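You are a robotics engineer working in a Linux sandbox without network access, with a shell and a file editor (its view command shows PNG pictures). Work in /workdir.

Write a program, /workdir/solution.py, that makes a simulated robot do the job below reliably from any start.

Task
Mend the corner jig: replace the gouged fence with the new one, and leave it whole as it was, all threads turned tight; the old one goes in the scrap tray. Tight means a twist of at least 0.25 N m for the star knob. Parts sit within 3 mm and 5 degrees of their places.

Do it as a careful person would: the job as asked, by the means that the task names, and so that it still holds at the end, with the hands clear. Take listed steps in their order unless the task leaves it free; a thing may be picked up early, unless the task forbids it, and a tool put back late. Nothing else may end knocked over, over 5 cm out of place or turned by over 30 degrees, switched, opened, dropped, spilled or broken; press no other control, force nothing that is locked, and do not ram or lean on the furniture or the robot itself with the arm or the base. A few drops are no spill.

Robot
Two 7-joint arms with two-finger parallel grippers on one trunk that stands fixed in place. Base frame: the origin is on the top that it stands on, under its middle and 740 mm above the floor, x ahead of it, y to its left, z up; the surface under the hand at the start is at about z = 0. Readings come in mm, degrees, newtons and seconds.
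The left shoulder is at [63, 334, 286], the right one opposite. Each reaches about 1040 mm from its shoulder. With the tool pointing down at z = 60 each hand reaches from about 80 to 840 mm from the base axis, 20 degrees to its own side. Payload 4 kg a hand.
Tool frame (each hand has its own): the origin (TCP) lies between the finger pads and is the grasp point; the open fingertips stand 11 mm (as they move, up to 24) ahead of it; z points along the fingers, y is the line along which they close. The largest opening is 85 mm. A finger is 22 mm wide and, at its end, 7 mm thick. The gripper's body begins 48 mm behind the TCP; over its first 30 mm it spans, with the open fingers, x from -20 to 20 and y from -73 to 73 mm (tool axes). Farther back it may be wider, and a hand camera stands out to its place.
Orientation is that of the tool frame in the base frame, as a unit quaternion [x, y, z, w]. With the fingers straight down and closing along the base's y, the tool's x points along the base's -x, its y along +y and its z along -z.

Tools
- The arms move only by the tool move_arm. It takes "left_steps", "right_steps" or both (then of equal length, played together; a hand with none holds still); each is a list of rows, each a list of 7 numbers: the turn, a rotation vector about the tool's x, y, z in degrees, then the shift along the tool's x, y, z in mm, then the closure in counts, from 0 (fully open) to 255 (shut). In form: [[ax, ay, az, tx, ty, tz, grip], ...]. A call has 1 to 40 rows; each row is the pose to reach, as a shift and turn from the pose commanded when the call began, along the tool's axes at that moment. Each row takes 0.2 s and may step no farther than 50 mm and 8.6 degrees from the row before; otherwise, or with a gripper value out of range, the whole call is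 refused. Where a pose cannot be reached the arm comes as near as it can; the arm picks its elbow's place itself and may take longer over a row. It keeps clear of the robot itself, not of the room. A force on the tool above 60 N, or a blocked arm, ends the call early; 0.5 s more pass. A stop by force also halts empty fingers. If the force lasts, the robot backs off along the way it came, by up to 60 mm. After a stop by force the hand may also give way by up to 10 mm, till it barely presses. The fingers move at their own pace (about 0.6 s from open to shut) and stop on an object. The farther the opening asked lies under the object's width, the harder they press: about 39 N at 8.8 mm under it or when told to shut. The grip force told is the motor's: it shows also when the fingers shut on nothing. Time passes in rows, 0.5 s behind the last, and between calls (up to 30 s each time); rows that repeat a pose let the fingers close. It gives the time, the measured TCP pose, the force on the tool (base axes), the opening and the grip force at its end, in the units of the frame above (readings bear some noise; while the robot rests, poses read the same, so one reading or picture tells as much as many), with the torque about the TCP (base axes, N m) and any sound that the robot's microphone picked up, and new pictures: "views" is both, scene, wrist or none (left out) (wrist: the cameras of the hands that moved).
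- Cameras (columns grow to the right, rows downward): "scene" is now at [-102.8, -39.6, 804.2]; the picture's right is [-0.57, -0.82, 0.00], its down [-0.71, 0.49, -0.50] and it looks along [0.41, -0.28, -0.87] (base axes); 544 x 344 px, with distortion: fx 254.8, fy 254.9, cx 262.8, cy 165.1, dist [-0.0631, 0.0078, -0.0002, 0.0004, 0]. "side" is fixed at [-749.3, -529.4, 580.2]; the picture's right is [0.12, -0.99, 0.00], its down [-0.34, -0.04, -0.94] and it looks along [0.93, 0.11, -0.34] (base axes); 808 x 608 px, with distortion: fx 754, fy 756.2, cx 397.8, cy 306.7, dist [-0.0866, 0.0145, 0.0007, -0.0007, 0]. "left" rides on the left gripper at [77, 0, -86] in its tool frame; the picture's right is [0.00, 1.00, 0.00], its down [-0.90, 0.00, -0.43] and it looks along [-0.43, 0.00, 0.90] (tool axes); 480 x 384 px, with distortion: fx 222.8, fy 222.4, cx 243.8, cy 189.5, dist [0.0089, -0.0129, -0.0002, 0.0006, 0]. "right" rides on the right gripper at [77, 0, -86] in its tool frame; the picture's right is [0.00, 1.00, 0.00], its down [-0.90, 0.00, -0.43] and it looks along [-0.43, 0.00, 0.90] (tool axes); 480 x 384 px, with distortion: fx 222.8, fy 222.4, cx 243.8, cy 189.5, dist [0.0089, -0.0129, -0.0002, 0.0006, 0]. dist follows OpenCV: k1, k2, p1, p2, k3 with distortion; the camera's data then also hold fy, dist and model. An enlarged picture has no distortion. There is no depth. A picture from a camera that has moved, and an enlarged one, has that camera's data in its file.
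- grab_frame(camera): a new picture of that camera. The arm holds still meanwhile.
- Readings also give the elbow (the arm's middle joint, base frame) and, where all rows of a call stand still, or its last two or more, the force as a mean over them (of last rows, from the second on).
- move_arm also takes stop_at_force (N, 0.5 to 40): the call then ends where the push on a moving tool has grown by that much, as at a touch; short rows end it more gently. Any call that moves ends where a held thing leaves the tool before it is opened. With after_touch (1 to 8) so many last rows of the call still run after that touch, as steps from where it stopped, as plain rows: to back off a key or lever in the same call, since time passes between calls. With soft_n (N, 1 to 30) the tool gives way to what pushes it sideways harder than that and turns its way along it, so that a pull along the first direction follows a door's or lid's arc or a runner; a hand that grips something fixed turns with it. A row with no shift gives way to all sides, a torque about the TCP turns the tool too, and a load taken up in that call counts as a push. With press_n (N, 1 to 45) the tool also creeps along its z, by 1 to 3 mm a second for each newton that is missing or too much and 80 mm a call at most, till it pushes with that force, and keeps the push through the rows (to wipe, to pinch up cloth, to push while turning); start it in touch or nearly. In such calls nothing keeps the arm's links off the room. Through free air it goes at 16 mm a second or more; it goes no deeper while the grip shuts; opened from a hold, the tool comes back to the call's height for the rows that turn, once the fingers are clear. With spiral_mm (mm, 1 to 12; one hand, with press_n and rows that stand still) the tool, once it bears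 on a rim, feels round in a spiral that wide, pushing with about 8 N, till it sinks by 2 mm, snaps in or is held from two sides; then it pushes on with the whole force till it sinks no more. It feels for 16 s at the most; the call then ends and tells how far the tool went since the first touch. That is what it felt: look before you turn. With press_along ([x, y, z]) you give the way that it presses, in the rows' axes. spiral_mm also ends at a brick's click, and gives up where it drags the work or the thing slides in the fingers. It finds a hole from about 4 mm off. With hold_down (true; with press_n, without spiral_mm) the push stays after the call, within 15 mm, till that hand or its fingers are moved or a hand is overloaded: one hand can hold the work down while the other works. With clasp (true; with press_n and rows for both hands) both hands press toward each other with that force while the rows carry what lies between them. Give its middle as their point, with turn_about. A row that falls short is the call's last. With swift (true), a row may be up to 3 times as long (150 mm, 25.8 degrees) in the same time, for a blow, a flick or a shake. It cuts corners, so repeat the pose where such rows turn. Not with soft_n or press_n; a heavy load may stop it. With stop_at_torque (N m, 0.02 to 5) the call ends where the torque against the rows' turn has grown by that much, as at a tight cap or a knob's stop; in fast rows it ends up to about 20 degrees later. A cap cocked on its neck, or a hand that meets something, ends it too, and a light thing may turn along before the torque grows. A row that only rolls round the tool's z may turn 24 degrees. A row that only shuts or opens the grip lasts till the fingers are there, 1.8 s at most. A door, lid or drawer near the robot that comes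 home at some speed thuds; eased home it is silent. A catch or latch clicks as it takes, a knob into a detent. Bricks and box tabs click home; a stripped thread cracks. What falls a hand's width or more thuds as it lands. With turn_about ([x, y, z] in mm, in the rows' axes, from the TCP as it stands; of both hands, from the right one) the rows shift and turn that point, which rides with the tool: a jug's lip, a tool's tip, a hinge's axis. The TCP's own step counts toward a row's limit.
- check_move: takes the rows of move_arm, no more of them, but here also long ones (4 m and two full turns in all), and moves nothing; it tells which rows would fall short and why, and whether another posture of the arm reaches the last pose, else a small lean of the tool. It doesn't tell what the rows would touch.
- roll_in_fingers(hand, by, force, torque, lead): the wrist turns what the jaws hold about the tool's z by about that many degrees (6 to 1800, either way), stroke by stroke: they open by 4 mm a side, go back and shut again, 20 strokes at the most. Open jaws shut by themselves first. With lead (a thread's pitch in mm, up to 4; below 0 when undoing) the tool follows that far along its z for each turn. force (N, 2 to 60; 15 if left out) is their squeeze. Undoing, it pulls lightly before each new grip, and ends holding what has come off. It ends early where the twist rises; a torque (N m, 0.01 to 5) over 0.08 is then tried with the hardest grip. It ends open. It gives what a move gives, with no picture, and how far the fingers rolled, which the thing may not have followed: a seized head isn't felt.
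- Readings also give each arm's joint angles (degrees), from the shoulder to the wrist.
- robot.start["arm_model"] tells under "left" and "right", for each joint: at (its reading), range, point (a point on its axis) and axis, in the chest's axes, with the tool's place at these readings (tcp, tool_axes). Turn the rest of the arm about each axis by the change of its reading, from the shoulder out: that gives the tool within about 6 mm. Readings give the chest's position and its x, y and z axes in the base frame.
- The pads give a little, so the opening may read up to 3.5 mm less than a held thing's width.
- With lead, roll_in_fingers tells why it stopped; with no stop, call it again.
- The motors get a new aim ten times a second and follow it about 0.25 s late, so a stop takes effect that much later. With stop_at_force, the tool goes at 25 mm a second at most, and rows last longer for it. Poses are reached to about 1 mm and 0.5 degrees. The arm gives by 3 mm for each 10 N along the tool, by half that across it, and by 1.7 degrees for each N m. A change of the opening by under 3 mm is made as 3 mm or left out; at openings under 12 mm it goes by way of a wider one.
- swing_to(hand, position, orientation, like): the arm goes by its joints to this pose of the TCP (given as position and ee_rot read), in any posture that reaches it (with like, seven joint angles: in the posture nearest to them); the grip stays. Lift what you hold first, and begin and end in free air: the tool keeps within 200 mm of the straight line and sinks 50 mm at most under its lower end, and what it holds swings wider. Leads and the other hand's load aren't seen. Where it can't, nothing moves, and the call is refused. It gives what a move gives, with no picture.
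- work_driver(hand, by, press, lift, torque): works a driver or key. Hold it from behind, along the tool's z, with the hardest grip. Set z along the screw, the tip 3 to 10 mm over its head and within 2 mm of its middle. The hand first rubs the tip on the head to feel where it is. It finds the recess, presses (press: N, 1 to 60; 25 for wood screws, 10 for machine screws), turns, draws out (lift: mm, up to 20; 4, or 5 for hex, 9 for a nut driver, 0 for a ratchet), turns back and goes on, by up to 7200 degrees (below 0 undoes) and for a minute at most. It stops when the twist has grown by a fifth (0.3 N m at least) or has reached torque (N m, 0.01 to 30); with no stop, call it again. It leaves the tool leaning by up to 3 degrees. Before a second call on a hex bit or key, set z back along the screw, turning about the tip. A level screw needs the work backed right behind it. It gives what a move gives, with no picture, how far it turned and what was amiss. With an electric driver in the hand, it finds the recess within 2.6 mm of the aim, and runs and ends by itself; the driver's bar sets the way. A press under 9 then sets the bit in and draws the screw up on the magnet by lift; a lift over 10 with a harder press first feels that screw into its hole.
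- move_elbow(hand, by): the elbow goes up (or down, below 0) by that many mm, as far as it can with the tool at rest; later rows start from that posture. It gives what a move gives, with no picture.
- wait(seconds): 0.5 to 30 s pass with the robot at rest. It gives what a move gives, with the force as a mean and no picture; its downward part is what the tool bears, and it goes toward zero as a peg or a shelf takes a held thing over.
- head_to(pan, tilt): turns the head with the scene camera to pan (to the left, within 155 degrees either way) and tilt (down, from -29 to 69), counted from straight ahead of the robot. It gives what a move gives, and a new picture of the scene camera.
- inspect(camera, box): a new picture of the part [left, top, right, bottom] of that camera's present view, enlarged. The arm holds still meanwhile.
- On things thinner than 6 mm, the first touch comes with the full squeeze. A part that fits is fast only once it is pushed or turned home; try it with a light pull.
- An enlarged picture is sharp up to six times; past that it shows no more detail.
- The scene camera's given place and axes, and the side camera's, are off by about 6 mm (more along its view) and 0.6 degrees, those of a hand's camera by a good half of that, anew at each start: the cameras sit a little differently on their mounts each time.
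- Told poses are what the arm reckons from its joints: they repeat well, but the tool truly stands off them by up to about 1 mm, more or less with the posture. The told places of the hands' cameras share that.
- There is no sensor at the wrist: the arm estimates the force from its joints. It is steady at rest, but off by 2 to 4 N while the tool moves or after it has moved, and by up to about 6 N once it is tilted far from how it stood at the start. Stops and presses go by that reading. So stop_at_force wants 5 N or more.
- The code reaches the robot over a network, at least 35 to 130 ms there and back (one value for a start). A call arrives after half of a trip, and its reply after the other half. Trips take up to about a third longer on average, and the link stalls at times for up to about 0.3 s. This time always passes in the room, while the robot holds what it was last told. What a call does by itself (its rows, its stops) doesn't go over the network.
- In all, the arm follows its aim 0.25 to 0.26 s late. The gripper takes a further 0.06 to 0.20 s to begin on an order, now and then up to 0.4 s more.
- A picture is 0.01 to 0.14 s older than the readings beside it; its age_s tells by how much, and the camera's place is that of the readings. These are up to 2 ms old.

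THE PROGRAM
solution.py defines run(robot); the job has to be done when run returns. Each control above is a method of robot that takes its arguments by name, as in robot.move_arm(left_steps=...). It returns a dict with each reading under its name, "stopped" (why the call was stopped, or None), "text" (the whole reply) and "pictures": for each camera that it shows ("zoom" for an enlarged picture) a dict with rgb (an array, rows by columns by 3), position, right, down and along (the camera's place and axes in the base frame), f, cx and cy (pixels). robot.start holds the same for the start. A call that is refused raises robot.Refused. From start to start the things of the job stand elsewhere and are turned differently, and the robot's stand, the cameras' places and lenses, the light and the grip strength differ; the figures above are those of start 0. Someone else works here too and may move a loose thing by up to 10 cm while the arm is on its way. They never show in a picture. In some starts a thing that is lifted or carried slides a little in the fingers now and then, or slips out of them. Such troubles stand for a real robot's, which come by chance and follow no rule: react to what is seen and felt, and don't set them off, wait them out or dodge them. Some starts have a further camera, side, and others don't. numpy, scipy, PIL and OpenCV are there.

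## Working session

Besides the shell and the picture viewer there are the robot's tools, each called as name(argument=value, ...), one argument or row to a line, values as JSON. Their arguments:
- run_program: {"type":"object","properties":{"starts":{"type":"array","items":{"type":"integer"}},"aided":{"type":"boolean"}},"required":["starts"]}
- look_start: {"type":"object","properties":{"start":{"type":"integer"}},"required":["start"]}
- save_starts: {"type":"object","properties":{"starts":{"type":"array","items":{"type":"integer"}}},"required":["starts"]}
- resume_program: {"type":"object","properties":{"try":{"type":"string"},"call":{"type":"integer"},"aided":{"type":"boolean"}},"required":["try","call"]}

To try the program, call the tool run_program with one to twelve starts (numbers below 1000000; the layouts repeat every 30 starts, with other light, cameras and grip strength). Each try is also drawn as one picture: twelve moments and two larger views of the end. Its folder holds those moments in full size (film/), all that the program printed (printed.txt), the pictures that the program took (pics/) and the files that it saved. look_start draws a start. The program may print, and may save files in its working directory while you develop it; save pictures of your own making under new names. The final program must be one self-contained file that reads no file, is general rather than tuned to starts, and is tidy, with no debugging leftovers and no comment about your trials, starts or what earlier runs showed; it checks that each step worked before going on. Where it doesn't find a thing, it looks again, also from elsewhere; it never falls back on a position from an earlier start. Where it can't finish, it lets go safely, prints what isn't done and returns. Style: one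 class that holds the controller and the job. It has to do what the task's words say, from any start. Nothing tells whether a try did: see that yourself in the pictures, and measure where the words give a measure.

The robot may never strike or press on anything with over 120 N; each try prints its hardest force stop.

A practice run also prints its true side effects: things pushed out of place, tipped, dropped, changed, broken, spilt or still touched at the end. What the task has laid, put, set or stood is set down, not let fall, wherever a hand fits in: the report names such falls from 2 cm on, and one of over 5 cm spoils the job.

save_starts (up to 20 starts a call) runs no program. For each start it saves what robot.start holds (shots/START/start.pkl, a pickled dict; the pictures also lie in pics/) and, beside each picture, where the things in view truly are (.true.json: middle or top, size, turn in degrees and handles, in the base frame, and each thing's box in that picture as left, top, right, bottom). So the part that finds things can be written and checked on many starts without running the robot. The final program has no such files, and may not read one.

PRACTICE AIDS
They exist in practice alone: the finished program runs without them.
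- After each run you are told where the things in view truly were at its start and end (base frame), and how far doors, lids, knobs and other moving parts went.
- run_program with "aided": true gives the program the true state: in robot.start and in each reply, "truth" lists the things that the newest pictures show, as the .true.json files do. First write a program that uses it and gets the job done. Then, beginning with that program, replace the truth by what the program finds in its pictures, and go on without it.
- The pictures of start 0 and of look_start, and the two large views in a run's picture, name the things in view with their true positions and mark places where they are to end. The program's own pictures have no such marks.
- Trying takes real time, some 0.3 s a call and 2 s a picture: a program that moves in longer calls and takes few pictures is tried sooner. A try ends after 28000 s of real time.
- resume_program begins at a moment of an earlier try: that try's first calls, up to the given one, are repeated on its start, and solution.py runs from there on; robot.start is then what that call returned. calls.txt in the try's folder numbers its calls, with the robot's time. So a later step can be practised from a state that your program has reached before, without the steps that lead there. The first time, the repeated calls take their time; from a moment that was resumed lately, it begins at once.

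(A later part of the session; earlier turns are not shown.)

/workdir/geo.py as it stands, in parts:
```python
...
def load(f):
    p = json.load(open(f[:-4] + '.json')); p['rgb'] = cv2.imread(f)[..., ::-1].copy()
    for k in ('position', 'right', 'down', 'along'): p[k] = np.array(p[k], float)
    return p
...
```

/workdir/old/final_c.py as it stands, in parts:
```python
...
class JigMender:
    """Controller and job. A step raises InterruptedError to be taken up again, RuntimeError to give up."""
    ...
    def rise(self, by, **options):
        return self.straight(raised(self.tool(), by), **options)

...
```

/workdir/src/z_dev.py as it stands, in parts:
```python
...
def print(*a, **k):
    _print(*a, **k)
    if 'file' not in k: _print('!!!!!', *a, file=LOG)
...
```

View /workdir/v/m1.png

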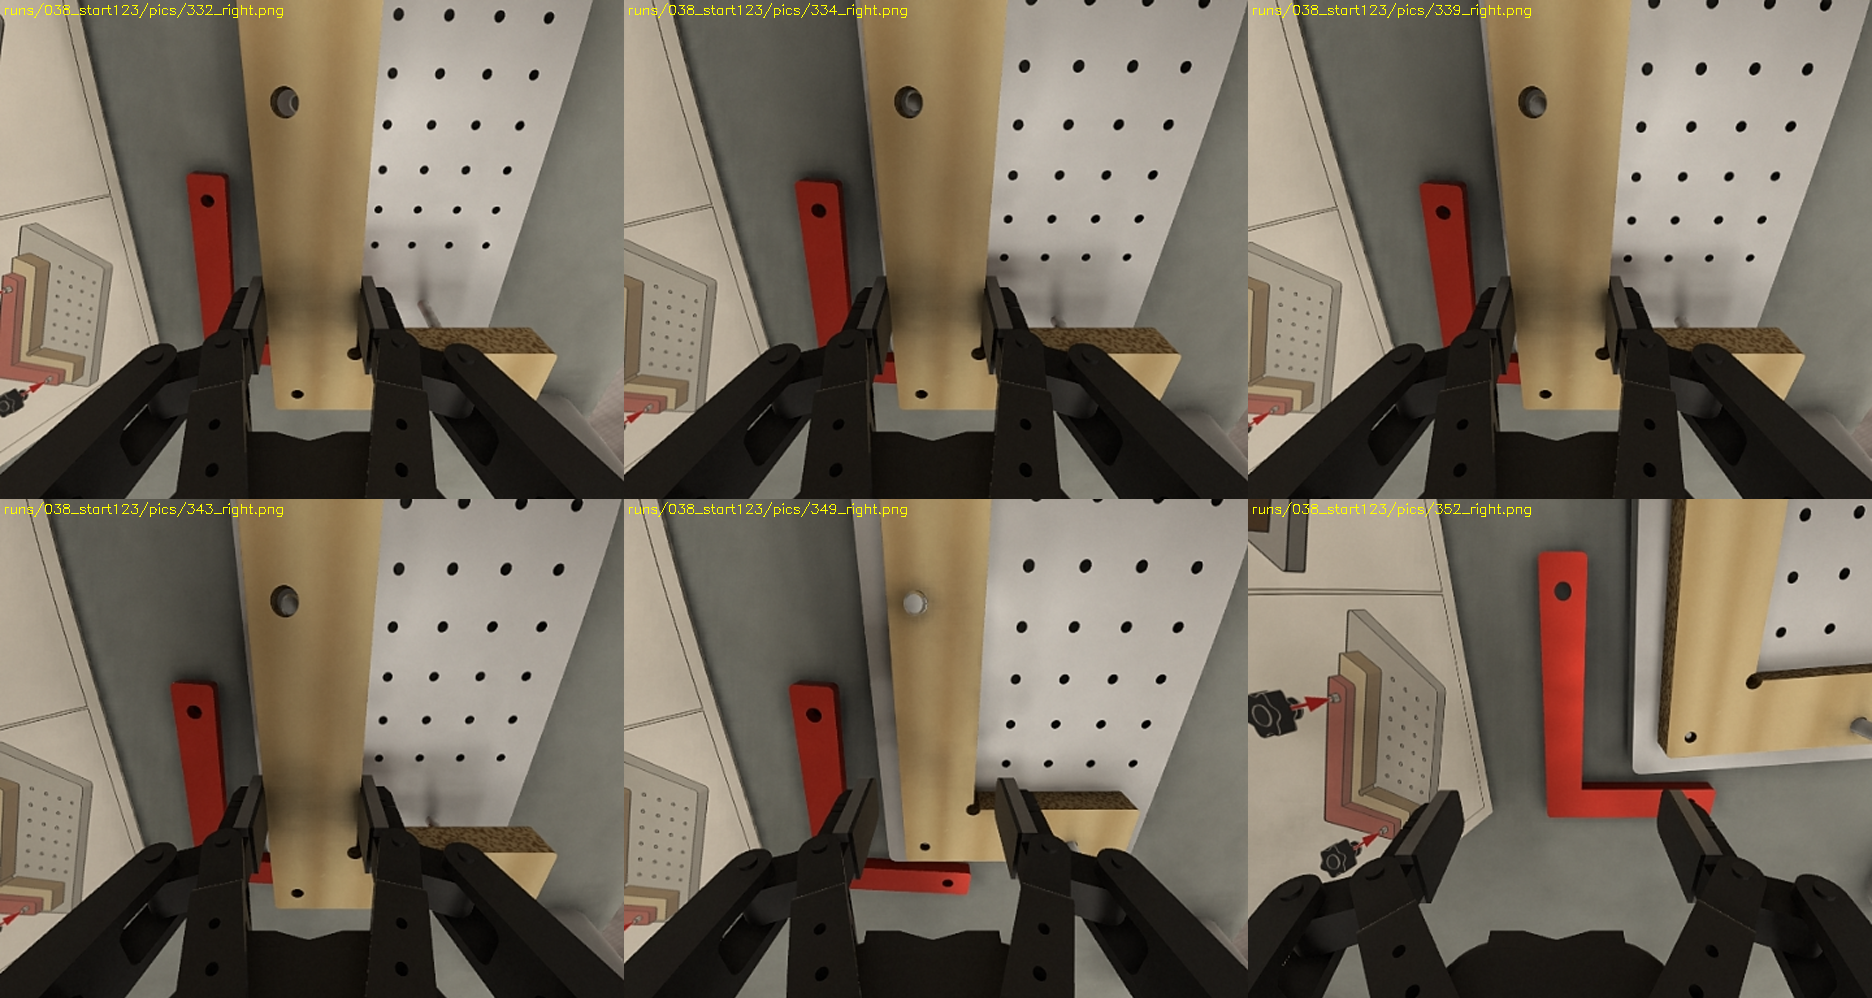

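View /workdir/v/m2.png

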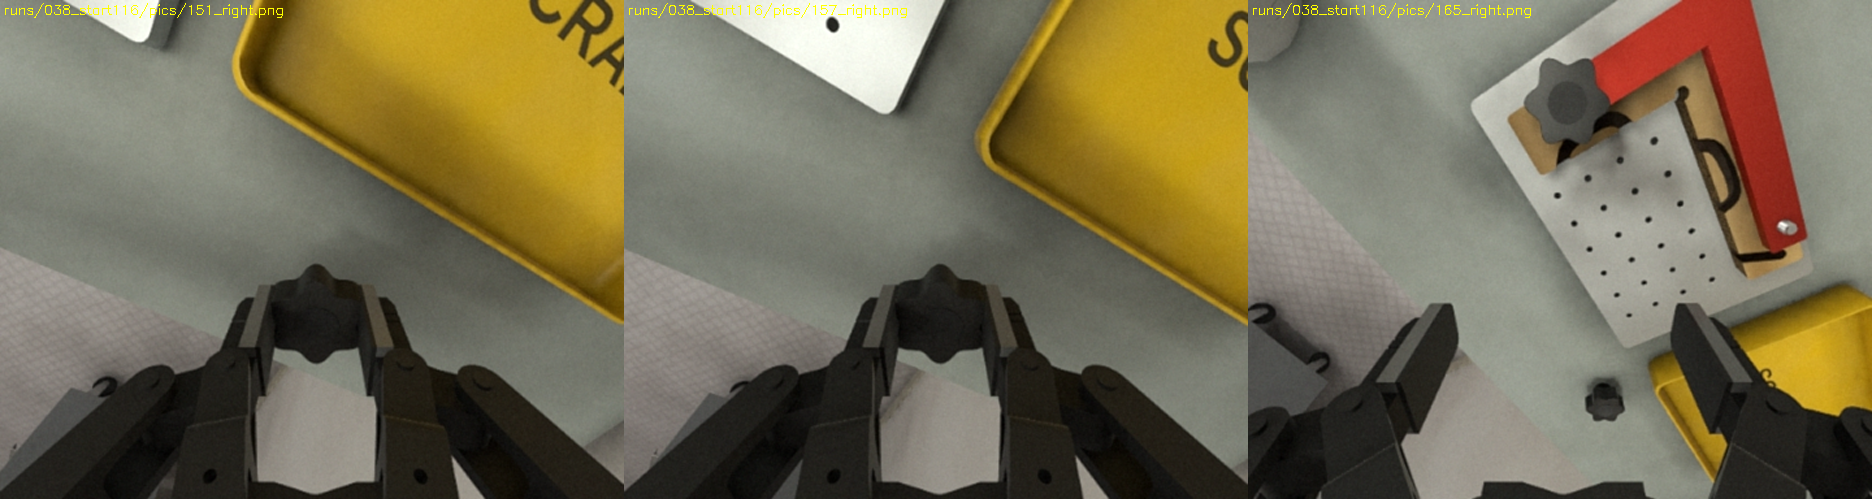

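```bash
cd /workdir && cat > picmap.py <<'E'
import sys,glob,json,numpy as np
def picmap(run):
    calls=[l.split() for l in open(f'runs/{run}/calls.txt')]
    grabs=[(int(c[0]),float(c[1])) for c in calls if len(c)>3 and c[3]=='grab_frame']
    pics=sorted(glob.glob(f'runs/{run}/pics/*_right.png'))[1:]
    return list(zip(grabs,pics))
if __name__=='__main__':
    a,b=int(sys.argv[2]),int(sys.argv[3])
    for (n,t),p in picmap(sys.argv[1]):
        if a<=n<=b:
            j=json.load(open(p[:-4]+'.json'))
            R=np.column_stack([j['right'],j['down'],j['along']])
            M=np.column_stack([[0,1,0],[-0.9026,0,-0.4305],[-0.4305,0,0.9026]])
            T=R@M.T
            tcp=np.array(j['position'])-T@np.array([77,0,-86])
            print(n,t,p.split('/')[-1],tcp.round(1),'yaw',round(np.degrees(np.arctan2(-T[0,1],T[1,1])),1))
E
python3 picmap.py 038_start123 325 380; echo; python3 picmap.py 038_start116 20 160; sed -n 125,146p runs/038_start116/calls.txt
```

```text
327 505.3 371_right.png [ 376.7 -318.6   82.9] yaw 134.2
329 506.8 373_right.png [ 376.5 -318.8   82.4] yaw 134.2
331 508.3 375_right.png [ 376.6 -318.8   83.1] yaw 134.2
335 514.9 379_right.png [ 376.6 -318.7   93.9] yaw 134.4
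337 517.1 381_right.png [ 336.  -404.1  124.9] yaw 134.4
340 520.8 384_right.png [ 335.4 -552.8   97.6] yaw 134.4
343 523.5 387_right.png [ 390.2 -606.4   67.2] yaw 134.9
347 528.3 391_right.png [ 390.1 -599.9  190.4] yaw 90.1
349 532.1 394_right.png [ 383.  -608.   190.5] yaw -170.2
351 539.4 396_right.png [ 361.8 -558.8   82.2] yaw 142.4
353 542.8 398_right.png [ 362.1 -568.3   82.7] yaw -127.0
356 549.4 401_right.png [ 370.7 -557.6   83.2] yaw 53.0
358 554.6 403_right.png [ 336.4 -403.5  124.6] yaw 134.4
365 565.8 411_right.png [ 373.5 -559.8  190.6] yaw 93.0
367 569.6 413_right.png [ 366.8 -569.2  190. ] yaw -167.1
369 577.4 415_right.png [ 361.2 -558.2   82.6] yaw 142.8
371 580.9 417_right.png [ 361.7 -568.4   82. ] yaw -127.3
374 587.5 420_right.png [ 370.2 -556.9   82.7] yaw 52.6
376 592.6 423_right.png [ 335.9 -404.2  125.2] yaw 134.8

20 39.5 025_right.png [ 317.3 -388.7  191. ] yaw 155.3
23 44.2 028_right.png [ 358.5 -397.5  142.7] yaw -164.8
26 47.3 032_right.png [ 432.8 -379.3  112.4] yaw -164.8
125 202.1 151_right.png [ 427.8 -646.3   81.8] yaw -105.0
130 208.2 157_right.png [ 388.2 -607.9   80.8] yaw -105.1
137 218.2 165_right.png [ 296.2 -422.6  143.2] yaw -74.9
140 223.1 168_right.png [ 276.8 -347.3  113.1] yaw -164.6
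125 202.1 s grab_frame
126 202.9 s move_arm
127 205.5 s move_arm
128 206.7 s move_arm
129 208.2 s move_arm
130 208.2 s grab_frame
131 209.1 s move_arm
132 212.0 s move_arm
133 213.2 s move_arm
134 214.2 s move_arm
135 215.4 s move_arm
136 218.1 s move_arm
137 218.2 s grab_frame
138 222.2 s move_arm
139 223.0 s move_arm
140 223.1 s grab_frame
141 225.2 s move_arm
142 226.6 s move_arm
143 228.0 s move_arm
144 229.3 s move_arm
145 230.7 s move_arm
146 232.1 s move_arm
```

run_program(
  starts=[124,125,126,127,128,129,130,131,132,133,134,135],
)

```text
start 124: the program ran to its end; ended at 923 s after 554 calls; force stops 0; side effects: none; picture: runs/039_start124/film.png
truly, at the start (base frame, mm): new fence middle [184.0, -208.0, 9.0], turned -146.0 degrees; clamp bar middle [356.0, -367.0, 40.0], turned -45.0 degrees; star knob middle [434.0, -379.0, 59.0], turned -45.0 degrees; star knob middle [278.0, -347.0, 59.0], turned -45.0 degrees; gouged fence middle [358.0, -381.0, 26.0], turned -45.0 degrees; scrap tray top [573.0, -572.0, 4.0], turned -45.0 degrees; jig leaflet middle [585.0, -200.0, 133.0], turned -55.0 degrees; jig plate middle [361.0, -388.0, 26.0], turned -45.0 degrees; scrap tray middle [573.0, -572.0, 18.0], turned -45.0 degrees
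truly, at the end (base frame, mm): new fence middle [359.0, -380.0, 26.0], turned -44.0 degrees; clamp bar middle [356.0, -365.0, 40.0], turned -44.0 degrees; star knob middle [435.0, -376.0, 59.0], turned 57.0 degrees; star knob middle [278.0, -347.0, 59.0], turned -55.0 degrees; gouged fence middle [572.0, -580.0, 13.0], turned -45.0 degrees; scrap tray top [573.0, -572.0, 4.0], turned -45.0 degrees; jig plate middle [362.0, -387.0, 26.0], turned -44.0 degrees; jig leaflet middle [585.0, -200.0, 133.0], turned -55.0 degrees; scrap tray middle [573.0, -572.0, 18.0], turned -45.0 degrees
the clamp bar slipped out of the fingers; trying again
the new fence had to be laid down for a better grip; trying again
the clamp bar slipped out of the fingers; trying again
The jig is mended and the gouged fence is in the scrap tray.

start 125: the program ran to its end; ended at 855 s after 513 calls; force stops 0; side effects: none; picture: runs/039_start125/film.png
truly, at the start (base frame, mm): new fence middle [230.0, -112.0, 9.0], turned -102.0 degrees; clamp bar middle [391.0, -402.0, 40.0], turned -45.0 degrees; star knob middle [469.0, -414.0, 59.0], turned -45.0 degrees; star knob middle [313.0, -383.0, 59.0], turned -45.0 degrees; gouged fence middle [393.0, -417.0, 26.0], turned -45.0 degrees; scrap tray top [609.0, -608.0, 4.0], turned -45.0 degrees; jig plate middle [397.0, -424.0, 26.0], turned -45.0 degrees; jig leaflet middle [611.0, -296.0, 133.0], turned -42.0 degrees; scrap tray middle [609.0, -608.0, 18.0], turned -45.0 degrees
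truly, at the end (base frame, mm): new fence middle [392.0, -416.0, 26.0], turned -45.0 degrees; clamp bar middle [391.0, -402.0, 40.0], turned -45.0 degrees; star knob middle [469.0, -414.0, 59.0], turned 175.0 degrees; star knob middle [312.0, -383.0, 59.0], turned 54.0 degrees; gouged fence middle [598.0, -606.0, 13.0], turned -45.0 degrees; scrap tray top [609.0, -608.0, 4.0], turned -45.0 degrees; jig plate middle [396.0, -423.0, 26.0], turned -45.0 degrees; jig leaflet middle [611.0, -296.0, 133.0], turned -42.0 degrees; scrap tray middle [609.0, -608.0, 18.0], turned -45.0 degrees
The jig is mended and the gouged fence is in the scrap tray.

start 126: the program ran to its end; ended at 868 s after 524 calls; force stops 0; side effects: none; picture: runs/039_start126/film.png
truly, at the start (base frame, mm): new fence middle [166.0, -113.0, 9.0], turned -154.0 degrees; clamp bar middle [356.0, -367.0, 40.0], turned -45.0 degrees; star knob middle [434.0, -379.0, 59.0], turned -45.0 degrees; star knob middle [278.0, -347.0, 59.0], turned -45.0 degrees; gouged fence middle [358.0, -381.0, 26.0], turned -45.0 degrees; scrap tray top [573.0, -572.0, 4.0], turned -45.0 degrees; jig leaflet middle [583.0, -192.0, 133.0], turned -51.0 degrees; scrap tray middle [573.0, -572.0, 18.0], turned -45.0 degrees; jig plate middle [361.0, -388.0, 26.0], turned -45.0 degrees
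truly, at the end (base frame, mm): new fence middle [357.0, -382.0, 26.0], turned -45.0 degrees; clamp bar middle [356.0, -367.0, 40.0], turned -45.0 degrees; star knob middle [434.0, -379.0, 59.0], turned 55.0 degrees; star knob middle [277.0, -348.0, 59.0], turned 73.0 degrees; gouged fence middle [570.0, -578.0, 13.0], turned -45.0 degrees; scrap tray top [573.0, -572.0, 4.0], turned -45.0 degrees; jig plate middle [361.0, -389.0, 26.0], turned -45.0 degrees; jig leaflet middle [583.0, -192.0, 133.0], turned -51.0 degrees; scrap tray middle [573.0, -572.0, 18.0], turned -45.0 degrees
the new fence had to be laid down for a better grip; trying again
The jig is mended and the gouged fence is in the scrap tray.

start 127: the program ran to its end; ended at 950 s after 571 calls; force stops 0; side effects: none; picture: runs/039_start127/film.png
truly, at the start (base frame, mm): new fence middle [194.0, -172.0, 9.0], turned -67.0 degrees; clamp bar middle [427.0, -437.0, 40.0], turned -45.0 degrees; star knob middle [505.0, -450.0, 59.0], turned -45.0 degrees; star knob middle [349.0, -418.0, 59.0], turned -45.0 degrees; gouged fence middle [428.0, -452.0, 26.0], turned -45.0 degrees; scrap tray top [644.0, -643.0, 4.0], turned -45.0 degrees; jig plate middle [432.0, -459.0, 26.0], turned -45.0 degrees; scrap tray middle [644.0, -643.0, 18.0], turned -45.0 degrees; jig leaflet middle [677.0, -314.0, 133.0], turned -38.0 degrees
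truly, at the end (base frame, mm): new fence middle [427.0, -454.0, 26.0], turned -44.0 degrees; clamp bar middle [425.0, -440.0, 40.0], turned -44.0 degrees; star knob middle [503.0, -451.0, 59.0], turned 164.0 degrees; star knob middle [347.0, -421.0, 59.0], turned 43.0 degrees; gouged fence middle [642.0, -649.0, 13.0], turned -45.0 degrees; scrap tray top [644.0, -643.0, 4.0], turned -45.0 degrees; jig plate middle [431.0, -461.0, 26.0], turned -44.0 degrees; jig leaflet middle [677.0, -314.0, 133.0], turned -38.0 degrees; scrap tray middle [644.0, -643.0, 18.0], turned -45.0 degrees
the near knob did not take to its thread; trying again
The jig is mended and the gouged fence is in the scrap tray.

start 128: the program ran to its end; ended at 908 s after 524 calls; force stops 0; side effects: none; picture: runs/039_start128/film.png
truly, at the start (base frame, mm): new fence middle [260.0, -311.0, 9.0], turned -119.0 degrees; clamp bar middle [427.0, -437.0, 40.0], turned -45.0 degrees; star knob middle [505.0, -450.0, 59.0], turned -45.0 degrees; star knob middle [349.0, -418.0, 59.0], turned -45.0 degrees; gouged fence middle [428.0, -452.0, 26.0], turned -45.0 degrees; scrap tray top [644.0, -643.0, 4.0], turned -45.0 degrees; jig leaflet middle [561.0, -191.0, 133.0], turned -53.0 degrees; jig plate middle [432.0, -459.0, 26.0], turned -45.0 degrees; scrap tray middle [644.0, -643.0, 18.0], turned -45.0 degrees
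truly, at the end (base frame, mm): new fence middle [428.0, -454.0, 26.0], turned -45.0 degrees; clamp bar middle [426.0, -440.0, 40.0], turned -45.0 degrees; star knob middle [504.0, -452.0, 59.0], turned 165.0 degrees; star knob middle [348.0, -420.0, 59.0], turned 47.0 degrees; gouged fence middle [643.0, -651.0, 13.0], turned -45.0 degrees; scrap tray top [644.0, -643.0, 4.0], turned -45.0 degrees; jig plate middle [431.0, -461.0, 26.0], turned -45.0 degrees; jig leaflet middle [561.0, -191.0, 133.0], turned -53.0 degrees; scrap tray middle [644.0, -643.0, 18.0], turned -45.0 degrees
The jig is mended and the gouged fence is in the scrap tray.

start 129: the program ran to its end; ended at 936 s after 543 calls; force stops 0; side effects: none; picture: runs/039_start129/film.png
truly, at the start (base frame, mm): new fence middle [188.0, -246.0, 9.0], turned 144.0 degrees; clamp bar middle [356.0, -367.0, 40.0], turned -45.0 degrees; star knob middle [434.0, -379.0, 59.0], turned -45.0 degrees; star knob middle [278.0, -347.0, 59.0], turned -45.0 degrees; gouged fence middle [358.0, -381.0, 26.0], turned -45.0 degrees; scrap tray top [573.0, -572.0, 4.0], turned -45.0 degrees; jig leaflet middle [561.0, -158.0, 133.0], turned -45.0 degrees; scrap tray middle [573.0, -572.0, 18.0], turned -45.0 degrees; jig plate middle [361.0, -388.0, 26.0], turned -45.0 degrees
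truly, at the end (base frame, mm): new fence middle [358.0, -381.0, 26.0], turned -44.0 degrees; clamp bar middle [356.0, -367.0, 40.0], turned -44.0 degrees; star knob middle [434.0, -378.0, 59.0], turned 57.0 degrees; star knob middle [277.0, -348.0, 59.0], turned 66.0 degrees; gouged fence middle [566.0, -573.0, 13.0], turned -45.0 degrees; scrap tray top [573.0, -572.0, 4.0], turned -45.0 degrees; jig plate middle [361.0, -388.0, 26.0], turned -44.0 degrees; jig leaflet middle [561.0, -158.0, 133.0], turned -45.0 degrees; scrap tray middle [573.0, -572.0, 18.0], turned -45.0 degrees
the clamp bar slipped out of the fingers; trying again
the new fence had to be laid down for a better grip; trying again
The jig is mended and the gouged fence is in the scrap tray.

start 130: the program ran to its end; ended at 873 s after 521 calls; force stops 0; side effects: none; picture: runs/039_start130/film.png
truly, at the start (base frame, mm): new fence middle [186.0, -195.0, 9.0], turned -85.0 degrees; clamp bar middle [356.0, -367.0, 40.0], turned -45.0 degrees; star knob middle [434.0, -379.0, 59.0], turned -45.0 degrees; star knob middle [278.0, -347.0, 59.0], turned -45.0 degrees; gouged fence middle [358.0, -381.0, 26.0], turned -45.0 degrees; scrap tray top [573.0, -572.0, 4.0], turned -45.0 degrees; jig leaflet middle [614.0, -270.0, 133.0], turned -41.0 degrees; jig plate middle [361.0, -388.0, 26.0], turned -45.0 degrees; scrap tray middle [573.0, -572.0, 18.0], turned -45.0 degrees
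truly, at the end (base frame, mm): new fence middle [357.0, -381.0, 26.0], turned -45.0 degrees; clamp bar middle [356.0, -366.0, 40.0], turned -45.0 degrees; star knob middle [434.0, -378.0, 59.0], turned 59.0 degrees; star knob middle [277.0, -347.0, 59.0], turned 179.0 degrees; gouged fence middle [570.0, -577.0, 13.0], turned -45.0 degrees; scrap tray top [573.0, -572.0, 4.0], turned -45.0 degrees; jig plate middle [361.0, -388.0, 26.0], turned -44.0 degrees; jig leaflet middle [614.0, -270.0, 133.0], turned -41.0 degrees; scrap tray middle [573.0, -572.0, 18.0], turned -45.0 degrees
the new fence had to be laid down for a better grip; trying again
The jig is mended and the gouged fence is in the scrap tray.

start 131: the program ran to its end; ended at 1054 s after 609 calls; force stops 0; side effects: none; picture: runs/039_start131/film.png
truly, at the start (base frame, mm): new fence middle [226.0, -198.0, 9.0], turned 153.0 degrees; clamp bar middle [356.0, -367.0, 40.0], turned -45.0 degrees; star knob middle [434.0, -379.0, 59.0], turned -45.0 degrees; star knob middle [278.0, -347.0, 59.0], turned -45.0 degrees; gouged fence middle [358.0, -381.0, 26.0], turned -45.0 degrees; scrap tray top [573.0, -572.0, 4.0], turned -45.0 degrees; jig leaflet middle [595.0, -174.0, 133.0], turned -52.0 degrees; scrap tray middle [573.0, -572.0, 18.0], turned -45.0 degrees; jig plate middle [361.0, -388.0, 26.0], turned -45.0 degrees
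truly, at the end (base frame, mm): new fence middle [358.0, -382.0, 26.0], turned -45.0 degrees; clamp bar middle [356.0, -368.0, 40.0], turned -45.0 degrees; star knob middle [434.0, -380.0, 59.0], turned 57.0 degrees; star knob middle [278.0, -349.0, 59.0], turned 54.0 degrees; gouged fence middle [567.0, -575.0, 13.0], turned -45.0 degrees; scrap tray top [573.0, -572.0, 4.0], turned -45.0 degrees; jig plate middle [361.0, -389.0, 26.0], turned -45.0 degrees; jig leaflet middle [595.0, -174.0, 133.0], turned -52.0 degrees; scrap tray middle [573.0, -572.0, 18.0], turned -45.0 degrees
the clamp bar slipped out of the fingers; trying again
the new fence slipped out of the fingers; trying again
the new fence had to be laid down for a better grip; trying again
the new fence slipped out of the fingers; trying again
the new fence had to be laid down for a better grip; trying again
The jig is mended and the gouged fence is in the scrap tray.

start 132: the program ran to its end; ended at 392 s after 245 calls; force stops 0; side effects: none; picture: runs/039_start132/film.png
truly, at the start (base frame, mm): new fence middle [152.0, -140.0, 9.0], turned 136.0 degrees; clamp bar middle [356.0, -367.0, 40.0], turned -45.0 degrees; star knob middle [434.0, -379.0, 59.0], turned -45.0 degrees; star knob middle [278.0, -347.0, 59.0], turned -45.0 degrees; gouged fence middle [358.0, -381.0, 26.0], turned -45.0 degrees; scrap tray top [573.0, -572.0, 4.0], turned -45.0 degrees; scrap tray middle [573.0, -572.0, 18.0], turned -45.0 degrees; jig plate middle [361.0, -388.0, 26.0], turned -45.0 degrees; jig leaflet middle [633.0, -277.0, 133.0], turned -55.0 degrees
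truly, at the end (base frame, mm): new fence middle [152.0, -140.0, 9.0], turned 136.0 degrees; clamp bar middle [354.0, -367.0, 40.0], turned -45.0 degrees; star knob middle [428.0, -647.0, 14.0], turned 15.0 degrees; star knob middle [277.0, -348.0, 65.0], turned 76.0 degrees; gouged fence middle [357.0, -381.0, 26.0], turned -45.0 degrees; scrap tray top [573.0, -572.0, 4.0], turned -45.0 degrees; jig plate middle [361.0, -389.0, 26.0], turned -45.0 degrees; jig leaflet middle [633.0, -277.0, 133.0], turned -55.0 degrees; scrap tray middle [573.0, -572.0, 18.0], turned -45.0 degrees
Stopped: row 1 steps farther than a row can; nothing moved. Not done: take off the near knob, take off the clamp bar, scrap the gouged fence, fit the new fence, put back the clamp bar, tighten the near knob, tighten the far knob, check the work.

start 133: the program ran to its end; ended at 943 s after 551 calls; force stops 0; side effects: none; picture: runs/039_start133/film.png
truly, at the start (base frame, mm): new fence middle [189.0, -164.0, 9.0], turned 180.0 degrees; clamp bar middle [427.0, -437.0, 40.0], turned -45.0 degrees; star knob middle [505.0, -450.0, 59.0], turned -45.0 degrees; star knob middle [349.0, -418.0, 59.0], turned -45.0 degrees; gouged fence middle [428.0, -452.0, 26.0], turned -45.0 degrees; scrap tray top [644.0, -643.0, 4.0], turned -45.0 degrees; jig plate middle [432.0, -459.0, 26.0], turned -45.0 degrees; scrap tray middle [644.0, -643.0, 18.0], turned -45.0 degrees; jig leaflet middle [642.0, -329.0, 133.0], turned -44.0 degrees
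truly, at the end (base frame, mm): new fence middle [429.0, -452.0, 26.0], turned -45.0 degrees; clamp bar middle [427.0, -437.0, 40.0], turned -45.0 degrees; star knob middle [505.0, -449.0, 59.0], turned 108.0 degrees; star knob middle [348.0, -418.0, 59.0], turned 45.0 degrees; gouged fence middle [640.0, -647.0, 13.0], turned -45.0 degrees; scrap tray top [644.0, -643.0, 4.0], turned -45.0 degrees; jig plate middle [432.0, -459.0, 26.0], turned -45.0 degrees; jig leaflet middle [642.0, -329.0, 133.0], turned -44.0 degrees; scrap tray middle [644.0, -643.0, 18.0], turned -45.0 degrees
the clamp bar slipped out of the fingers; trying again
the new fence had to be laid down for a better grip; trying again
the clamp bar slipped out of the fingers; trying again
The jig is mended and the gouged fence is in the scrap tray.

start 134: the program ran to its end; ended at 858 s after 518 calls; force stops 0; side effects: none; picture: runs/039_start134/film.png
truly, at the start (base frame, mm): new fence middle [209.0, -25.0, 9.0], turned 156.0 degrees; clamp bar middle [356.0, -367.0, 40.0], turned -45.0 degrees; star knob middle [434.0, -379.0, 59.0], turned -45.0 degrees; star knob middle [278.0, -347.0, 59.0], turned -45.0 degrees; gouged fence middle [358.0, -381.0, 26.0], turned -45.0 degrees; scrap tray top [573.0, -572.0, 4.0], turned -45.0 degrees; scrap tray middle [573.0, -572.0, 18.0], turned -45.0 degrees; jig leaflet middle [649.0, -248.0, 133.0], turned -53.0 degrees; jig plate middle [361.0, -388.0, 26.0], turned -45.0 degrees
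truly, at the end (base frame, mm): new fence middle [357.0, -382.0, 26.0], turned -44.0 degrees; clamp bar middle [354.0, -368.0, 40.0], turned -44.0 degrees; star knob middle [433.0, -379.0, 59.0], turned -177.0 degrees; star knob middle [277.0, -349.0, 59.0], turned 8.0 degrees; gouged fence middle [569.0, -577.0, 13.0], turned -45.0 degrees; scrap tray top [573.0, -572.0, 4.0], turned -45.0 degrees; jig plate middle [361.0, -389.0, 26.0], turned -44.0 degrees; jig leaflet middle [649.0, -248.0, 133.0], turned -53.0 degrees; scrap tray middle [573.0, -572.0, 18.0], turned -45.0 degrees
The jig is mended and the gouged fence is in the scrap tray.

start 135: the program ran to its end; ended at 890 s after 520 calls; force stops 0; side effects: none; picture: runs/039_start135/film.png
truly, at the start (base frame, mm): new fence middle [168.0, -146.0, 9.0], turned -133.0 degrees; clamp bar middle [356.0, -367.0, 40.0], turned -45.0 degrees; star knob middle [434.0, -379.0, 59.0], turned -45.0 degrees; star knob middle [278.0, -347.0, 59.0], turned -45.0 degrees; gouged fence middle [358.0, -381.0, 26.0], turned -45.0 degrees; scrap tray top [573.0, -572.0, 4.0], turned -45.0 degrees; jig leaflet middle [548.0, -166.0, 133.0], turned -39.0 degrees; scrap tray middle [573.0, -572.0, 18.0], turned -45.0 degrees; jig plate middle [361.0, -388.0, 26.0], turned -45.0 degrees
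truly, at the end (base frame, mm): new fence middle [358.0, -381.0, 26.0], turned -45.0 degrees; clamp bar middle [356.0, -367.0, 40.0], turned -45.0 degrees; star knob middle [434.0, -379.0, 59.0], turned 64.0 degrees; star knob middle [278.0, -348.0, 59.0], turned 58.0 degrees; gouged fence middle [571.0, -578.0, 13.0], turned -45.0 degrees; scrap tray top [573.0, -572.0, 4.0], turned -45.0 degrees; jig plate middle [361.0, -389.0, 26.0], turned -45.0 degrees; jig leaflet middle [548.0, -166.0, 133.0], turned -39.0 degrees; scrap tray middle [573.0, -572.0, 18.0], turned -45.0 degrees
the new fence had to be laid down for a better grip; trying again
The jig is mended and the gouged fence is in the scrap tray.
```

```bash
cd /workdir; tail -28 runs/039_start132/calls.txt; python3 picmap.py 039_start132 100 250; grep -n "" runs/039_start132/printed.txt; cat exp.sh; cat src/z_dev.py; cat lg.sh
```

```text
217 344.5 s move_arm
218 346.3 s move_arm
219 348.7 s move_arm
220 350.2 s move_arm
221 352.6 s move_arm
222 353.9 s move_arm
223 354.7 s move_arm
224 356.3 s move_arm
225 358.7 s move_arm
226 360.3 s move_arm
227 362.7 s move_arm
228 363.9 s move_arm
229 364.7 s move_arm
230 366.6 s move_arm
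231 369.0 s move_arm
232 370.7 s move_arm
233 373.1 s move_arm
234 374.3 s move_arm
235 375.1 s move_arm
236 376.9 s move_arm
237 379.3 s move_arm
238 380.5 s move_arm
239 382.9 s move_arm
240 384.1 s move_arm
241 385.6 s move_arm
242 386.6 s move_arm
243 387.7 s move_arm
244 391.8 s move_arm
128 205.7 156_right.png [ 427.2 -646.4   80.7] yaw -105.0
135 215.7 164_right.png [ 297.1 -421.7  142.1] yaw -75.0
138 220.6 167_right.png [ 278.4 -347.8  113.2] yaw -164.5
1:Stopped: row 1 steps farther than a row can; nothing moved. Not done: take off the near knob, take off the clamp bar, scrap the gouged fence, fit the new fence, put back the clamp bar, tighten the near knob, tighten the far knob, check the work.
#!/bin/bash
cd /workdir; cat src/[a-z]_*.py $1 > solution.py; python3 -m py_compile solution.py


# ================= development wrapper (not part of the final program)
import pickle, time, traceback
np.set_printoptions(suppress=True, linewidth=220, precision=2)
LOG = open('log.txt', 'w')
def log(*a):
    print(*a, file=LOG); LOG.flush()
def tilt_of(frame): return np.degrees(np.arccos(np.clip(frame[2, 2], -1, 1)))
def six(T): return np.r_[T[:3, 3], yaw_of(T), tilt_of(T)].round(2)
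class Spy:
    def __init__(s, robot):
        s.r = robot; s.start = robot.start; s.Refused = robot.Refused; s.n = 0; s.truth = {}; s.m = None
    def __getattr__(s, name):
        f = getattr(s.r, name)
        def call(**kw):
            if s.m is not None:
                pickle.dump({k: v for k, v in s.m.__dict__.items() if k not in ('robot', 'state', 'map_xy', 'bench', 'plan')}, open(f'state_{s.n:03d}.pkl', 'wb')) if s.mark else None
                s.mark = False
            rep = f(**kw); s.n += 1
            rows = kw.get('right_steps'); opts = {k: v for k, v in kw.items() if not k.endswith('steps') and k not in ('hand', 'camera', 'press_along')}
            if 'right_position' in rep:
                T = pose(*rep['right_position']); T[:3, :3] = Rotation.from_quat(rep['right_ee_rot']).as_matrix()
                log(f'#{s.n} t{rep["time"]:.0f}', name[:4], f'{len(rows)}x' if rows else '', np.round(rows[-1], 1) if rows else '', opts or '', '->', np.round(T[:3, 3], 1), f'h{yaw_of(T):.1f} l{180 - tilt_of(T):.1f}', 'F', rep['right_wrist_force'], 'w', rep['right_gripper_width'],
                    'J', np.int32(np.round(rep['right_joint angles']))[[0, 1, 2, 3, 6]], (rep['stopped'] or '')[:70], *[f'{k}={rep[k]}' for k in rep if not k.startswith(('right_', 'left_', 'chest', 'head', 'right joints', 'left joints')) and k not in ('time', 'stopped', 'text', 'pictures', 'truth')])
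            else:
                log(f'#{s.n}', name)
            seen = {}
            for t in rep.get('truth') or []:
                if 'centre' in t: seen.setdefault(t['name'], []).append((*t['centre'], t['yaw'], t['tilt']))
            for k, v in seen.items():
                if s.truth.get(k) != v: log('      TRUTH', k, v); s.truth[k] = v
            return rep
        return call
    mark = False
def note(self, kind, name, *a):
    if kind == 'step':
        log('=====', name); self.robot.mark = True
        if self.bench is not None: np.save('bench.npy', self.bench)
    elif kind in ('confirm', 'spot', 'grip', 'match'):
        frame, share, views = a
        if not views: return
        c = apply(frame, np.concatenate(blocks(PARTS[name]))); c = apply(frame, (np.concatenate(blocks(PARTS[name])).min(0) + np.concatenate(blocks(PARTS[name])).max(0)) / 2)
        log('  ', kind, name, 'centre', c.round(2), six(frame)[3:], f'share {share:.2f}', six(inv(self.tool()) @ frame @ hand_pose(*PARTS[name]['grip'], 180)) if kind == 'grip' else '')
        view = views[-1]; im = cv2.resize(np.uint8(view['rgb'][..., ::-1]), None, fx=2, fy=2, interpolation=cv2.INTER_CUBIC)
        for u, v in self.project(view, apply(frame, rim_points(PARTS[name])[0])):
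            if abs(u) < 2000: cv2.circle(im, (int(2 * u + 1), int(2 * v + 1)), 1, (0, 255, 0), -1)
        cv2.imwrite(f'fit_{self.robot.n:03d}_{kind}.jpg', im)
    elif kind == 'miss': log('   miss', a[0].ravel().round(2), 'plate', six(self.at['plate']), 'creep', ((a[1]['told'] @ inv(self.camera_mount))[:3, 3] - self.tool()[:3, 3]).round(2))
    elif kind == 'knob': pass
    else: log('  ', kind, name, *a)
JigMender.note = note
_print = print
def print(*a, **k):
    _print(*a, **k)
    if 'file' not in k: _print('!!!!!', *a, file=LOG)
def run(robot):
    spy = Spy(robot); m = JigMender(spy); spy.m = m
    m.run()
    log('mount', m.mount_fix[:3, 3], turn_of(m.mount_fix))
def resume(robot, run, n, step):
    m = restored(robot, run, n); plan = m.plan(); m.plan = lambda: plan[step:]
    m.opening = 0 if m.held else m.width(); m.run()
def restored(robot, run, n):
    m = JigMender.__new__(JigMender); spy = Spy(robot); spy.m = m; m.robot = spy; m.state = robot.start
    m.__dict__.update(pickle.load(open(f'/workdir/runs/{run}/state_{n:03d}.pkl', 'rb')))
    m.bench = np.load(f'/workdir/runs/{run}/bench.npy')
    m.map_xy = np.stack(np.meshgrid(np.arange(-60, 900, 3.0), np.arange(-880, 200, 3.0)), -1)
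    return m
#!/bin/bash
# lg.sh run from to
awk -v a=$2 -v b=$3 '/^#/{n=substr($1,2)+0} n>=a && n<=b' runs/$1/log.txt | cut -c1-${4:-250}
```

View /workdir/runs/039_start132/film.png

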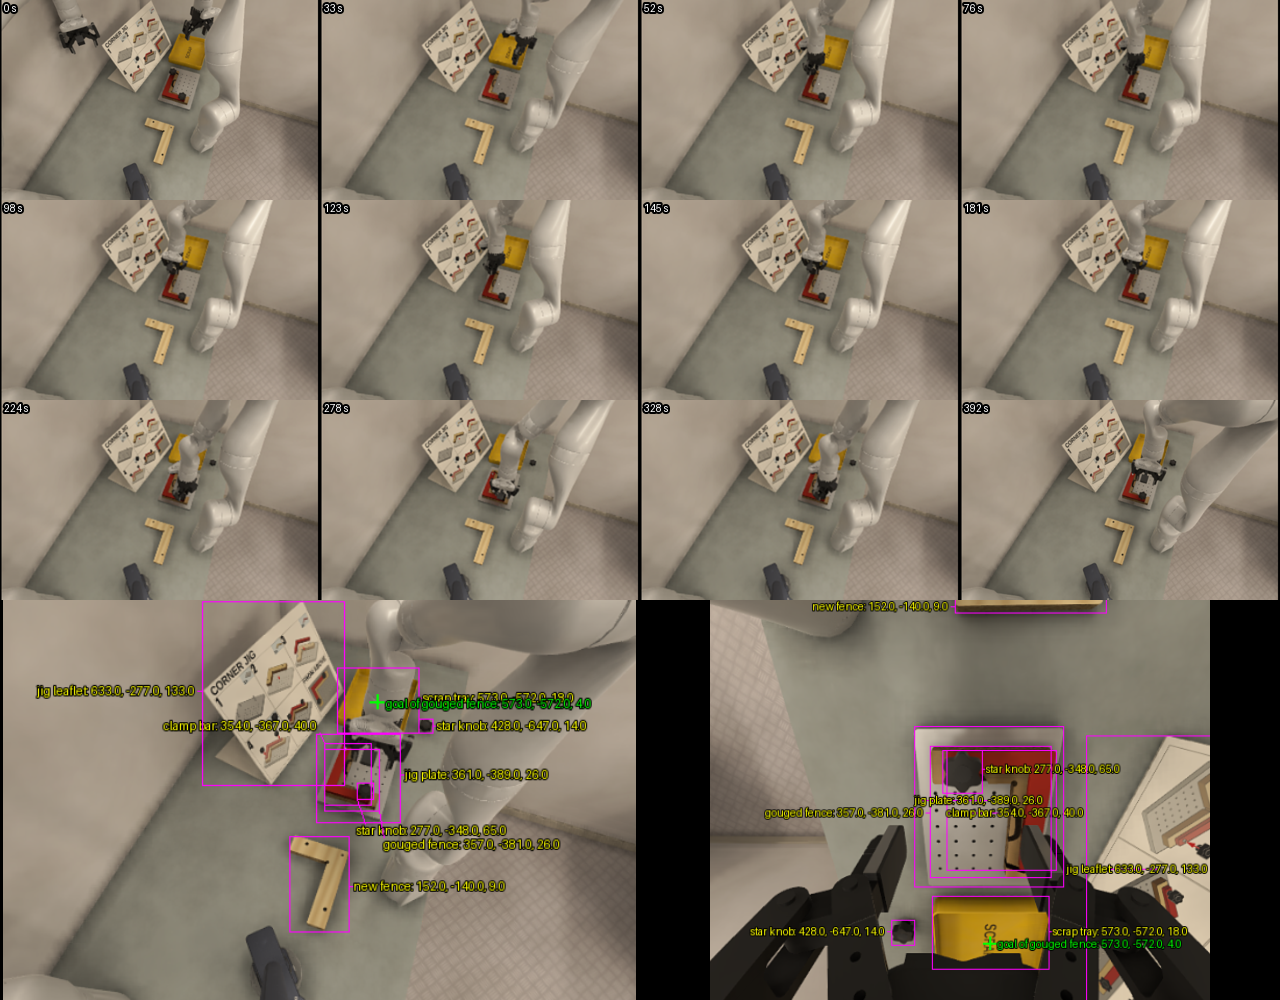

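```bash
cd /workdir && cat > solution.py <<'E'
def run(robot):
    s = robot.start
    print({k: s[k] for k in s if k.startswith('right') or k in ('time', 'stopped')})
    print(s.get('text', '')[:900])
E
```

```text
(no output)
```

resume_program(
  try="runs/039_start132",
  call=239,
)

```text
start 132: the program ran to its end; ended at 383 s after 0 calls; force stops 0; side effects: fj knob1 is still touched; picture: runs/040_start132/film.png
truly, at the start (base frame, mm): new fence middle [152.0, -140.0, 9.0], turned 136.0 degrees; clamp bar middle [356.0, -367.0, 40.0], turned -45.0 degrees; star knob middle [434.0, -379.0, 59.0], turned -45.0 degrees; star knob middle [278.0, -347.0, 59.0], turned -45.0 degrees; gouged fence middle [358.0, -381.0, 26.0], turned -45.0 degrees; scrap tray top [573.0, -572.0, 4.0], turned -45.0 degrees; scrap tray middle [573.0, -572.0, 18.0], turned -45.0 degrees; jig plate middle [361.0, -388.0, 26.0], turned -45.0 degrees; jig leaflet middle [633.0, -277.0, 133.0], turned -55.0 degrees
truly, at the end (base frame, mm): new fence middle [152.0, -140.0, 9.0], turned 136.0 degrees; clamp bar middle [356.0, -367.0, 40.0], turned -45.0 degrees; star knob middle [428.0, -647.0, 14.0], turned 15.0 degrees; star knob middle [278.0, -348.0, 65.0], turned 76.0 degrees; gouged fence middle [358.0, -382.0, 26.0], turned -45.0 degrees; scrap tray top [573.0, -572.0, 4.0], turned -45.0 degrees; jig plate middle [361.0, -389.0, 26.0], turned -45.0 degrees; jig leaflet middle [633.0, -277.0, 133.0], turned -55.0 degrees; scrap tray middle [573.0, -572.0, 18.0], turned -45.0 degrees
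{'stopped': None, 'time': 382.9, 'right_position': [277.6, -347.8, 87.3], 'right_ee_rot': [0.38, 0.925, -0.003, -0.002], 'right_wrist_force': [-1.9, -2.3, 5.2], 'right_torque': [0.39, -0.17, 0.04], 'right_gripper_width': 34.8, 'right_finger_force': 29.1, 'right_joint angles': [-39.6, 21.3, -43.6, 143.3, 35.9, 25.7, 100.2], 'right_elbow': [170.1, -431.1, 679.0], "right joints allow a turn about the tool's z of": [330.0, -150.0]}
time: 382.9
left_position: [217.2, 178.5, 610.1]
left_ee_rot: [-0.001, 0.982, -0.135, 0.135]
left_wrist_force: [-1.2, -0.7, 1.5]
left_torque: [0.24, -0.15, 0.0]
left_gripper_width: 85.3
left_finger_force: 0.2
left_joint angles: [13.7, -18.7, -9.8, 65.7, -11.8, 111.6, 150.0]
left_elbow: [-69.8, 367.1, 683.9]
right_position: [277.6, -347.8, 87.3]
right_ee_rot: [0.38, 0.925, -0.003, -0.002]
right_wrist_force: [-1.9, -2.3, 5.2]
right_torque: [0.39, -0.17, 0.04]
right_gripper_width: 34.8
right_finger_force: 29.1
right_joint angles: [-39.6, 21.3, -43.6, 143.3, 35.9, 25.7, 100.2]
right_elbow: [170.1, -431.1, 679.0]
right joints allow a turn about the tool's z of: [330.0, -150.0]
chest position: [0.1, 0.1, 285.7]
chest axes: [[1.0, 0.0, 0.0], [0.0, 1.0, -0.0001], [0.0, 0.0001, 1.0]]
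head pan, tilt: [-24.6, 57.9]
```

resume_program(
  try="runs/039_start132",
  call=241,
)

```text
start 132: the program ran to its end; ended at 386 s after 0 calls; force stops 0; side effects: fj knob1 is still touched; picture: runs/041_start132/film.png
truly, at the start (base frame, mm): new fence middle [152.0, -140.0, 9.0], turned 136.0 degrees; clamp bar middle [356.0, -367.0, 40.0], turned -45.0 degrees; star knob middle [434.0, -379.0, 59.0], turned -45.0 degrees; star knob middle [278.0, -347.0, 59.0], turned -45.0 degrees; gouged fence middle [358.0, -381.0, 26.0], turned -45.0 degrees; scrap tray top [573.0, -572.0, 4.0], turned -45.0 degrees; scrap tray middle [573.0, -572.0, 18.0], turned -45.0 degrees; jig plate middle [361.0, -388.0, 26.0], turned -45.0 degrees; jig leaflet middle [633.0, -277.0, 133.0], turned -55.0 degrees
truly, at the end (base frame, mm): new fence middle [152.0, -140.0, 9.0], turned 136.0 degrees; clamp bar middle [354.0, -367.0, 40.0], turned -45.0 degrees; star knob middle [428.0, -647.0, 14.0], turned 15.0 degrees; star knob middle [278.0, -348.0, 90.0], turned 75.0 degrees; gouged fence middle [357.0, -381.0, 26.0], turned -45.0 degrees; scrap tray top [573.0, -572.0, 4.0], turned -45.0 degrees; jig plate middle [361.0, -389.0, 26.0], turned -45.0 degrees; jig leaflet middle [633.0, -277.0, 133.0], turned -55.0 degrees; scrap tray middle [573.0, -572.0, 18.0], turned -45.0 degrees
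{'stopped': None, 'time': 385.6, 'right_position': [277.8, -348.0, 113.3], 'right_ee_rot': [0.382, 0.924, 0.0, 0.001], 'right_wrist_force': [0.7, 1.2, -1.6], 'right_torque': [-0.14, 0.03, 0.03], 'right_gripper_width': 34.8, 'right_finger_force': 29.1, 'right_joint angles': [-49.5, 16.9, -53.0, 141.1, 26.5, 31.2, 109.8], 'right_elbow': [130.1, -424.1, 690.0], "right joints allow a turn about the tool's z of": [360.0, -150.0]}
time: 385.6
left_position: [217.3, 178.5, 610.1]
left_ee_rot: [-0.001, 0.982, -0.135, 0.135]
left_wrist_force: [-1.6, -0.7, 1.2]
left_torque: [0.23, -0.17, 0.01]
left_gripper_width: 85.3
left_finger_force: 0.2
left_joint angles: [13.7, -18.6, -9.8, 65.6, -11.8, 111.6, 150.0]
left_elbow: [-69.8, 367.1, 683.9]
right_position: [277.8, -348.0, 113.3]
right_ee_rot: [0.382, 0.924, 0.0, 0.001]
right_wrist_force: [0.7, 1.2, -1.6]
right_torque: [-0.14, 0.03, 0.03]
right_gripper_width: 34.8
right_finger_force: 29.1
right_joint angles: [-49.5, 16.9, -53.0, 141.1, 26.5, 31.2, 109.8]
right_elbow: [130.1, -424.1, 690.0]
right joints allow a turn about the tool's z of: [360.0, -150.0]
chest position: [0.1, 0.1, 285.7]
chest axes: [[1.0, 0.0, 0.0], [0.0, 1.0, 0.0], [0.0, 0.0, 1.0]]
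head pan, tilt: [-24.6, 57.9]
```

```bash
cd /workdir && cp old/final_c.py solution.py && cat >> solution.py <<'E'


def run(robot):
    m = JigMender.__new__(JigMender); m.robot = robot; m.state = robot.start; m.opening = 0; m.held = None
    show = lambda: print({k: m.state[k] for k in ('time', 'stopped', 'right_position', 'right_ee_rot', 'right_wrist_force')})
    show()
    print('rise ->', m.rise(23, stop_at_force=8)); show()
E
```

```text
(no output)
```

resume_program(
  try="runs/039_start132",
  call=240,
)

```text
start 132: the program ran to its end; ended at 386 s after 1 calls; force stops 0; side effects: fj knob1 is still touched; picture: runs/042_start132/film.png
truly, at the start (base frame, mm): new fence middle [152.0, -140.0, 9.0], turned 136.0 degrees; clamp bar middle [356.0, -367.0, 40.0], turned -45.0 degrees; star knob middle [434.0, -379.0, 59.0], turned -45.0 degrees; star knob middle [278.0, -347.0, 59.0], turned -45.0 degrees; gouged fence middle [358.0, -381.0, 26.0], turned -45.0 degrees; scrap tray top [573.0, -572.0, 4.0], turned -45.0 degrees; scrap tray middle [573.0, -572.0, 18.0], turned -45.0 degrees; jig plate middle [361.0, -388.0, 26.0], turned -45.0 degrees; jig leaflet middle [633.0, -277.0, 133.0], turned -55.0 degrees
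truly, at the end (base frame, mm): new fence middle [152.0, -140.0, 9.0], turned 136.0 degrees; clamp bar middle [354.0, -367.0, 40.0], turned -45.0 degrees; star knob middle [428.0, -647.0, 14.0], turned 15.0 degrees; star knob middle [278.0, -348.0, 90.0], turned 75.0 degrees; gouged fence middle [357.0, -381.0, 26.0], turned -45.0 degrees; scrap tray top [573.0, -572.0, 4.0], turned -45.0 degrees; jig plate middle [361.0, -389.0, 26.0], turned -45.0 degrees; jig leaflet middle [633.0, -277.0, 133.0], turned -55.0 degrees; scrap tray middle [573.0, -572.0, 18.0], turned -45.0 degrees
{'time': 384.1, 'stopped': None, 'right_position': [277.5, -347.1, 90.2], 'right_ee_rot': [0.381, 0.924, -0.017, -0.009], 'right_wrist_force': [0.1, 0.6, -0.1]}
rise -> out of reach
{'time': 385.6, 'stopped': None, 'right_position': [278.0, -347.8, 113.4], 'right_ee_rot': [0.382, 0.924, 0.0, 0.001], 'right_wrist_force': [0.7, 1.2, -1.6]}
```

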